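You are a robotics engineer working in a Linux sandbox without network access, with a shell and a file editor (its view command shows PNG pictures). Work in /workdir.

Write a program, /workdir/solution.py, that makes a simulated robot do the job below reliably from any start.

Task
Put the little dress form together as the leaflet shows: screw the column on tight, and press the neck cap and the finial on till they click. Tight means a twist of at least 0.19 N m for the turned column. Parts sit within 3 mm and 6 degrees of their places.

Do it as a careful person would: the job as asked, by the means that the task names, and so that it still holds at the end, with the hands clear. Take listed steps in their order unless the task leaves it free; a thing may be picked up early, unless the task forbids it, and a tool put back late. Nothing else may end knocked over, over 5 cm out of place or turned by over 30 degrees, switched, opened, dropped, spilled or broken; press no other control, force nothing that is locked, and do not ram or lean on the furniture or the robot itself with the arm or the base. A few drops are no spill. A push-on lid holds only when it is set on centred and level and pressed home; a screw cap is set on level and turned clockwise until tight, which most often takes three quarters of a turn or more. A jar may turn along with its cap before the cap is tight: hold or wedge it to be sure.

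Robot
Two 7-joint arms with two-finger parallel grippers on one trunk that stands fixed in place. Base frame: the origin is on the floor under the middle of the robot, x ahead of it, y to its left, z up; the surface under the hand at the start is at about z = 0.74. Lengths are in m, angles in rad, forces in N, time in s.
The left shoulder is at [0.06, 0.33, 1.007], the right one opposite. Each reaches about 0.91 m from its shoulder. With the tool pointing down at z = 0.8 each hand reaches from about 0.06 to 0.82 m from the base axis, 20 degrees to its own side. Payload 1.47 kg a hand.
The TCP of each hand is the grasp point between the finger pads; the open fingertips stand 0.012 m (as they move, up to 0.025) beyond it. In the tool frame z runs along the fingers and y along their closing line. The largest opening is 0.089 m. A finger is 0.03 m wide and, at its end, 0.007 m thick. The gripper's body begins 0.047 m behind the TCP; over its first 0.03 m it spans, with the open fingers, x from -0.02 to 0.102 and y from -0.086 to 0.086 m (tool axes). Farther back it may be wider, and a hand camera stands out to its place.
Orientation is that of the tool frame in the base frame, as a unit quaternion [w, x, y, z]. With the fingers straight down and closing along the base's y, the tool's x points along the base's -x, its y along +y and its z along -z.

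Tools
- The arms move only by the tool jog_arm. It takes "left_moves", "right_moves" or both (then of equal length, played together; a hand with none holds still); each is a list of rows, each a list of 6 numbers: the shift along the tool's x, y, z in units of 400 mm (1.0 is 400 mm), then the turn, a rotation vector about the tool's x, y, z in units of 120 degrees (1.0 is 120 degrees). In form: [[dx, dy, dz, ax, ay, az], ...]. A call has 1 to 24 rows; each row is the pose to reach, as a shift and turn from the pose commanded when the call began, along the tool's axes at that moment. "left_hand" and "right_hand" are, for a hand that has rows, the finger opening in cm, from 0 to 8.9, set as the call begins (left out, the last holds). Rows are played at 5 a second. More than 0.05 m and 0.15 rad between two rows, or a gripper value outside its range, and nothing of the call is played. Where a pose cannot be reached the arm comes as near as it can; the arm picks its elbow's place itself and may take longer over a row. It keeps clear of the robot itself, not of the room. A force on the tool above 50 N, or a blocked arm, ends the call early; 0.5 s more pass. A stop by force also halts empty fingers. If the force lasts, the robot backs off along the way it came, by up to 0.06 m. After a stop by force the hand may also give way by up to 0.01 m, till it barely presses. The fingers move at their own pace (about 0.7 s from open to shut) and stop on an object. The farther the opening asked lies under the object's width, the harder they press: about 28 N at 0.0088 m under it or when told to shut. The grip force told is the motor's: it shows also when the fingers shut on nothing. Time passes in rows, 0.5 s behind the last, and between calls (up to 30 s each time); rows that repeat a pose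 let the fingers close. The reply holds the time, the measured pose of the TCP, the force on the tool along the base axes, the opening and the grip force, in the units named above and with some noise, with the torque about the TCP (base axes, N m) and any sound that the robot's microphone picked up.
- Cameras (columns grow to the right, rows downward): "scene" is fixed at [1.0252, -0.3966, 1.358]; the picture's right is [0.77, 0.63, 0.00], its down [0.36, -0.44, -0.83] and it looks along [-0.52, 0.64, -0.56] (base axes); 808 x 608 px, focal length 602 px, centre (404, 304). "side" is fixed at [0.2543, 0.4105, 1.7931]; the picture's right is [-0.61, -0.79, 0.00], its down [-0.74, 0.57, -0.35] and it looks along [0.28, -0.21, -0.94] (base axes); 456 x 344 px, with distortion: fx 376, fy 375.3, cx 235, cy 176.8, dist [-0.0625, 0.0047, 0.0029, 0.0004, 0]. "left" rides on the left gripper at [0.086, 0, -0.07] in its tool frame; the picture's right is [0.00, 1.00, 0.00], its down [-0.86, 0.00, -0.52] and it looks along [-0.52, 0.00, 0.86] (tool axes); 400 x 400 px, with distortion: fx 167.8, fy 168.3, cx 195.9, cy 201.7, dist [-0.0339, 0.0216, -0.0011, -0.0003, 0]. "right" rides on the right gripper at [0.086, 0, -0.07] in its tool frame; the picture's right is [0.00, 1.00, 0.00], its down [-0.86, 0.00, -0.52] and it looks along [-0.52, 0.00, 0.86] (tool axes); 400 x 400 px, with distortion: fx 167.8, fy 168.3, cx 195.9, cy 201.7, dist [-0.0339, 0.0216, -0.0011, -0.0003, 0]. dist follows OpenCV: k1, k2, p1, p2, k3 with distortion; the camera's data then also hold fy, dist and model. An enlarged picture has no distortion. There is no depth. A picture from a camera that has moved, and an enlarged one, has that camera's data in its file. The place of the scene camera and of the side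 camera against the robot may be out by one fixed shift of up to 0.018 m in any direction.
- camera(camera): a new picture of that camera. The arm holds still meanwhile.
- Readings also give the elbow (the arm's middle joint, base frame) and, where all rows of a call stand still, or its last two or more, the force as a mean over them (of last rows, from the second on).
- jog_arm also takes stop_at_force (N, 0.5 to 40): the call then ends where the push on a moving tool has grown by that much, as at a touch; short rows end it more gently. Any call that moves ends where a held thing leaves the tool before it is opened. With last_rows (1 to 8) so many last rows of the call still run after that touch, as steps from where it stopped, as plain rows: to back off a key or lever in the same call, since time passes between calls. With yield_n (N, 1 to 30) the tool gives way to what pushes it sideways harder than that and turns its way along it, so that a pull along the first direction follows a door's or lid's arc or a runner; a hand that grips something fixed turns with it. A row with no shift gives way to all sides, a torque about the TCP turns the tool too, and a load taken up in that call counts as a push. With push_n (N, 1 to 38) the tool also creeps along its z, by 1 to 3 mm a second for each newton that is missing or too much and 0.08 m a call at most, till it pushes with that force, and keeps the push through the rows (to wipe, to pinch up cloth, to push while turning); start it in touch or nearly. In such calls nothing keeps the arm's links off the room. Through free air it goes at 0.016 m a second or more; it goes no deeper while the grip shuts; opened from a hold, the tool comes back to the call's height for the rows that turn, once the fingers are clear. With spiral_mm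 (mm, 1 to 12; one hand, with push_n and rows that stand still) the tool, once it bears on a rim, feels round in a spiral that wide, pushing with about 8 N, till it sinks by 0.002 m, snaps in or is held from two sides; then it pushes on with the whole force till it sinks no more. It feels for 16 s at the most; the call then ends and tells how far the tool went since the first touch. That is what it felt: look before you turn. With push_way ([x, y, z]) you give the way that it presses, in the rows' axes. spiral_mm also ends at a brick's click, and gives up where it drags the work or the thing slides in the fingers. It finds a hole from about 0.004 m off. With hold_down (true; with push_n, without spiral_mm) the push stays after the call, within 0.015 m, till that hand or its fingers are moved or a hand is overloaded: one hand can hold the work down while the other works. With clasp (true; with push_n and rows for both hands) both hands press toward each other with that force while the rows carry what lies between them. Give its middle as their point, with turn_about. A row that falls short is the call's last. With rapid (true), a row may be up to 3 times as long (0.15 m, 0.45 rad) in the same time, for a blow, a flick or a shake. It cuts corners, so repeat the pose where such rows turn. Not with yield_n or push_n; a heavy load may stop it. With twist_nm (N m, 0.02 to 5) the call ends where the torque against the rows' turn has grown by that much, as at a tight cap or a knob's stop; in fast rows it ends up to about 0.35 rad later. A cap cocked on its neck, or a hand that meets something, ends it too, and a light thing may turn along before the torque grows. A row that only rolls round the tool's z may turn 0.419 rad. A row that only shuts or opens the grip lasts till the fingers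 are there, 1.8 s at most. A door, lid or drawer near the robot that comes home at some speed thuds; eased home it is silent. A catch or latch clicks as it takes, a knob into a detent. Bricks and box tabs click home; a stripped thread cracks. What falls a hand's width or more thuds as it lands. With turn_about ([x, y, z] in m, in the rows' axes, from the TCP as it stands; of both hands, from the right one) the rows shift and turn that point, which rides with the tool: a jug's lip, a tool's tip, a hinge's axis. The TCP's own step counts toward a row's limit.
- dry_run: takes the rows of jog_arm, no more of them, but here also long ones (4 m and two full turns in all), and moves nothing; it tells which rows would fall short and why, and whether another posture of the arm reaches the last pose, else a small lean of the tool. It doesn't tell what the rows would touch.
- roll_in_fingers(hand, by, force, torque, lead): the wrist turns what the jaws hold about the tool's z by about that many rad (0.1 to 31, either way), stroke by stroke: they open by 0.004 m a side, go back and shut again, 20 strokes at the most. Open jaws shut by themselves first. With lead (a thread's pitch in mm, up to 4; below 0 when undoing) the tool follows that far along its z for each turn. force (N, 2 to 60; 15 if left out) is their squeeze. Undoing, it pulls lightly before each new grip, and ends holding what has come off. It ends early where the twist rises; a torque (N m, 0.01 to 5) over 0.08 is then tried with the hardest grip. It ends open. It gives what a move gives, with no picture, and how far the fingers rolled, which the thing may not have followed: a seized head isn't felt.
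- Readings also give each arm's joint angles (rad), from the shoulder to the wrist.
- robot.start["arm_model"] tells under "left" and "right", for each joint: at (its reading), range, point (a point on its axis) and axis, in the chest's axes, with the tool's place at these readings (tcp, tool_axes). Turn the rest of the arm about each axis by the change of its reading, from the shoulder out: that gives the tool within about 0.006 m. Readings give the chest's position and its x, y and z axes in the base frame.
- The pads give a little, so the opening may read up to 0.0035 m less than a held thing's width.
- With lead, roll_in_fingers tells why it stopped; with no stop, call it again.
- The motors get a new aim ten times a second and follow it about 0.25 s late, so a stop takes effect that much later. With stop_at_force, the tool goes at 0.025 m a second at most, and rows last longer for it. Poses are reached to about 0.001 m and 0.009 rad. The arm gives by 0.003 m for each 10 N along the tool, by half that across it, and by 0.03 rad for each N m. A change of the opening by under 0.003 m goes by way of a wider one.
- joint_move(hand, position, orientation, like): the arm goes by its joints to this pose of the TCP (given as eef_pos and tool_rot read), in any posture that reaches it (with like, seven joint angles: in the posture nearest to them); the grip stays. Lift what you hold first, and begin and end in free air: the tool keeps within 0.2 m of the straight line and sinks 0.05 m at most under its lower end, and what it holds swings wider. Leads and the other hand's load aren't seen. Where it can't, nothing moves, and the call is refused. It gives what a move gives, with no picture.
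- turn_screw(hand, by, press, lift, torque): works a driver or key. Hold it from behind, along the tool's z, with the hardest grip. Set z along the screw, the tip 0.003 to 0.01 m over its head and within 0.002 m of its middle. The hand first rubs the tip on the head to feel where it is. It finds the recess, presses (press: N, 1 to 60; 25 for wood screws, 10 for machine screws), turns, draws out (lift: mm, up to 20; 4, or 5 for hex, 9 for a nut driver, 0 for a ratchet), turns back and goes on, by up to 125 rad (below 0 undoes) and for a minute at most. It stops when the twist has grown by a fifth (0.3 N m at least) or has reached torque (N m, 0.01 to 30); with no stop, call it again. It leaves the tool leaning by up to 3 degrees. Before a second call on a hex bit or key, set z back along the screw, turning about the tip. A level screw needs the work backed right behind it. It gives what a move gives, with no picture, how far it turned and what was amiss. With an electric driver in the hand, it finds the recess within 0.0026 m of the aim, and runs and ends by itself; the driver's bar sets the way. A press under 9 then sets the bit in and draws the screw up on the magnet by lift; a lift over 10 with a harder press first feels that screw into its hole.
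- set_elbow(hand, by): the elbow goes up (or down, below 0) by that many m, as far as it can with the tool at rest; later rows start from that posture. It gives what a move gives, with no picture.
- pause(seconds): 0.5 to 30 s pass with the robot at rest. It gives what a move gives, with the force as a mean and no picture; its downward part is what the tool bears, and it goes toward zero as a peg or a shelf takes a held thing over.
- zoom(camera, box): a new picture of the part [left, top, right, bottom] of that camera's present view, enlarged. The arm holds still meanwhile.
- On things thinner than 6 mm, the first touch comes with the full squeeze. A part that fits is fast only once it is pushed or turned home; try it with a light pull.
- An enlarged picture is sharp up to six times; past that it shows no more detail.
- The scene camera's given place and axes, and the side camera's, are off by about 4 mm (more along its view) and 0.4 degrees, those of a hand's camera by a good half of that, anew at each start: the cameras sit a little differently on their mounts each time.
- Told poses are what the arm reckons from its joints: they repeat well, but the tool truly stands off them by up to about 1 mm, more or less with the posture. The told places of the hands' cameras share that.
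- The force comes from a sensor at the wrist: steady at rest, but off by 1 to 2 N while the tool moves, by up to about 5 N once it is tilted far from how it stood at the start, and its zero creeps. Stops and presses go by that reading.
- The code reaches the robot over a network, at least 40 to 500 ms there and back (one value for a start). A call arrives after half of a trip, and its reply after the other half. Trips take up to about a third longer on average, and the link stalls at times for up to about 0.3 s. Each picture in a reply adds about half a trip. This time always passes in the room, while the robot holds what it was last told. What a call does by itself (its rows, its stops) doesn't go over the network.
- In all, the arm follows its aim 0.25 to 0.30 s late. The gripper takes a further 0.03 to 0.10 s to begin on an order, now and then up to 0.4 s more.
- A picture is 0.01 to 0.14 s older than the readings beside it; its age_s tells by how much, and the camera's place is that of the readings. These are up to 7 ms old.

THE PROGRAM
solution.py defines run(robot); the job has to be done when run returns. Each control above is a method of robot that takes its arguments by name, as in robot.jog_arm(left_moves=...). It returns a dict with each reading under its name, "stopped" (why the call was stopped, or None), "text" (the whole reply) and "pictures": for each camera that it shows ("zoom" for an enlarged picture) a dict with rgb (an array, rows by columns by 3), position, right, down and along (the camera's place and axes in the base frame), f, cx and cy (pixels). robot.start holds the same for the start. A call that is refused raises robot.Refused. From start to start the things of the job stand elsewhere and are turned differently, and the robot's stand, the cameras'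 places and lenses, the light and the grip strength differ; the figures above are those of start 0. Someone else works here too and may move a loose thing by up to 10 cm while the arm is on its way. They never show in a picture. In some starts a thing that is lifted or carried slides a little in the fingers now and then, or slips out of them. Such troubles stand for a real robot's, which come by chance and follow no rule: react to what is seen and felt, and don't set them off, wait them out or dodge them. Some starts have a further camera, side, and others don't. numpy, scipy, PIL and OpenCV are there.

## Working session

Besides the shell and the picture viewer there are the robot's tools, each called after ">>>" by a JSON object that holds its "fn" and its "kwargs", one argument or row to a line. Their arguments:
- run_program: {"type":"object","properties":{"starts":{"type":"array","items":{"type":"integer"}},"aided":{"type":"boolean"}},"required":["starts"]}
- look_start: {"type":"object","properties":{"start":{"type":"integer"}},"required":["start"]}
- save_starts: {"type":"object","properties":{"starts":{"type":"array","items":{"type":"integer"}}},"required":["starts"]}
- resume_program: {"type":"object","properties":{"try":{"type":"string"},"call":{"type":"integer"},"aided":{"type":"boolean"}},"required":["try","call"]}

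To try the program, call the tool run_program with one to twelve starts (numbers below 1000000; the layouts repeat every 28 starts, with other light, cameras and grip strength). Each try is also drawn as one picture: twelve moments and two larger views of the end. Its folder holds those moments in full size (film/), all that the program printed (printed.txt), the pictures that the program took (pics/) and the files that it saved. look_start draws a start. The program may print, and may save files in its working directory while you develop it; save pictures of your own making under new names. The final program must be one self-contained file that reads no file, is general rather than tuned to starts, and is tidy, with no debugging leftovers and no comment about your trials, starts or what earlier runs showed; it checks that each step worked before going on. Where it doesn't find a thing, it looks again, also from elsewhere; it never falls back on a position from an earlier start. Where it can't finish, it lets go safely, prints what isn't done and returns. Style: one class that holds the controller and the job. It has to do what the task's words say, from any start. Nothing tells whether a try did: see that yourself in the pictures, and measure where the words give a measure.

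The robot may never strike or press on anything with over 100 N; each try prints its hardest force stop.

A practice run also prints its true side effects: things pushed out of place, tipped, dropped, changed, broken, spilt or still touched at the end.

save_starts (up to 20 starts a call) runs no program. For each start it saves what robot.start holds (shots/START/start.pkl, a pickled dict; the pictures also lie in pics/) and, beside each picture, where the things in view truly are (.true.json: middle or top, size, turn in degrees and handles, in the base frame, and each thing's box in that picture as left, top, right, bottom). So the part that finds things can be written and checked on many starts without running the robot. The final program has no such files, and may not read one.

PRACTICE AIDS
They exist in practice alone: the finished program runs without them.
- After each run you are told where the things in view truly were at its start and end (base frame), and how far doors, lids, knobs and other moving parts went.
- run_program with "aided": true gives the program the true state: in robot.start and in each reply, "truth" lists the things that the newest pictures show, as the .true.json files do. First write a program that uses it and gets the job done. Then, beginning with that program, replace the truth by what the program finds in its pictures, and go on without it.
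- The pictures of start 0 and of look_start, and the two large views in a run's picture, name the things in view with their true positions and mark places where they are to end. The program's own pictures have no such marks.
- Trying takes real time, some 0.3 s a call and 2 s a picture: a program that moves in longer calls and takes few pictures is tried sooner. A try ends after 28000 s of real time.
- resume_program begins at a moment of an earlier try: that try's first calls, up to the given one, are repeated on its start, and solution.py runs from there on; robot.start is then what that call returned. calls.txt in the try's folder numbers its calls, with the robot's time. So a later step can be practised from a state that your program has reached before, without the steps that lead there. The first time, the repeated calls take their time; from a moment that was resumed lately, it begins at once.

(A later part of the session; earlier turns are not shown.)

View /workdir/tmp/ends_049.png

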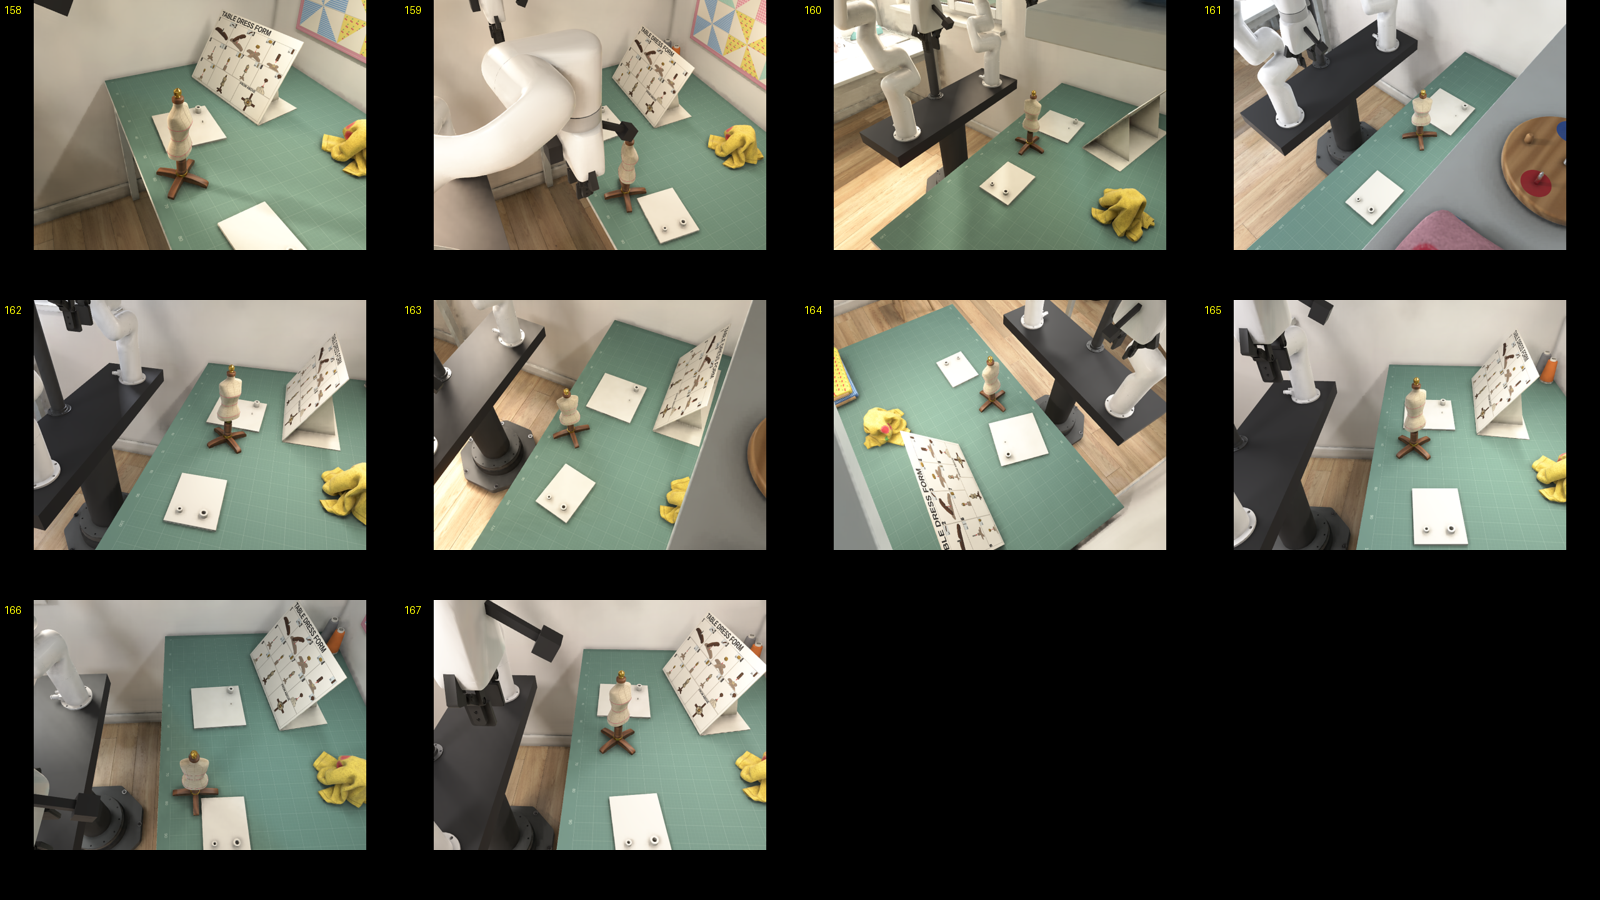

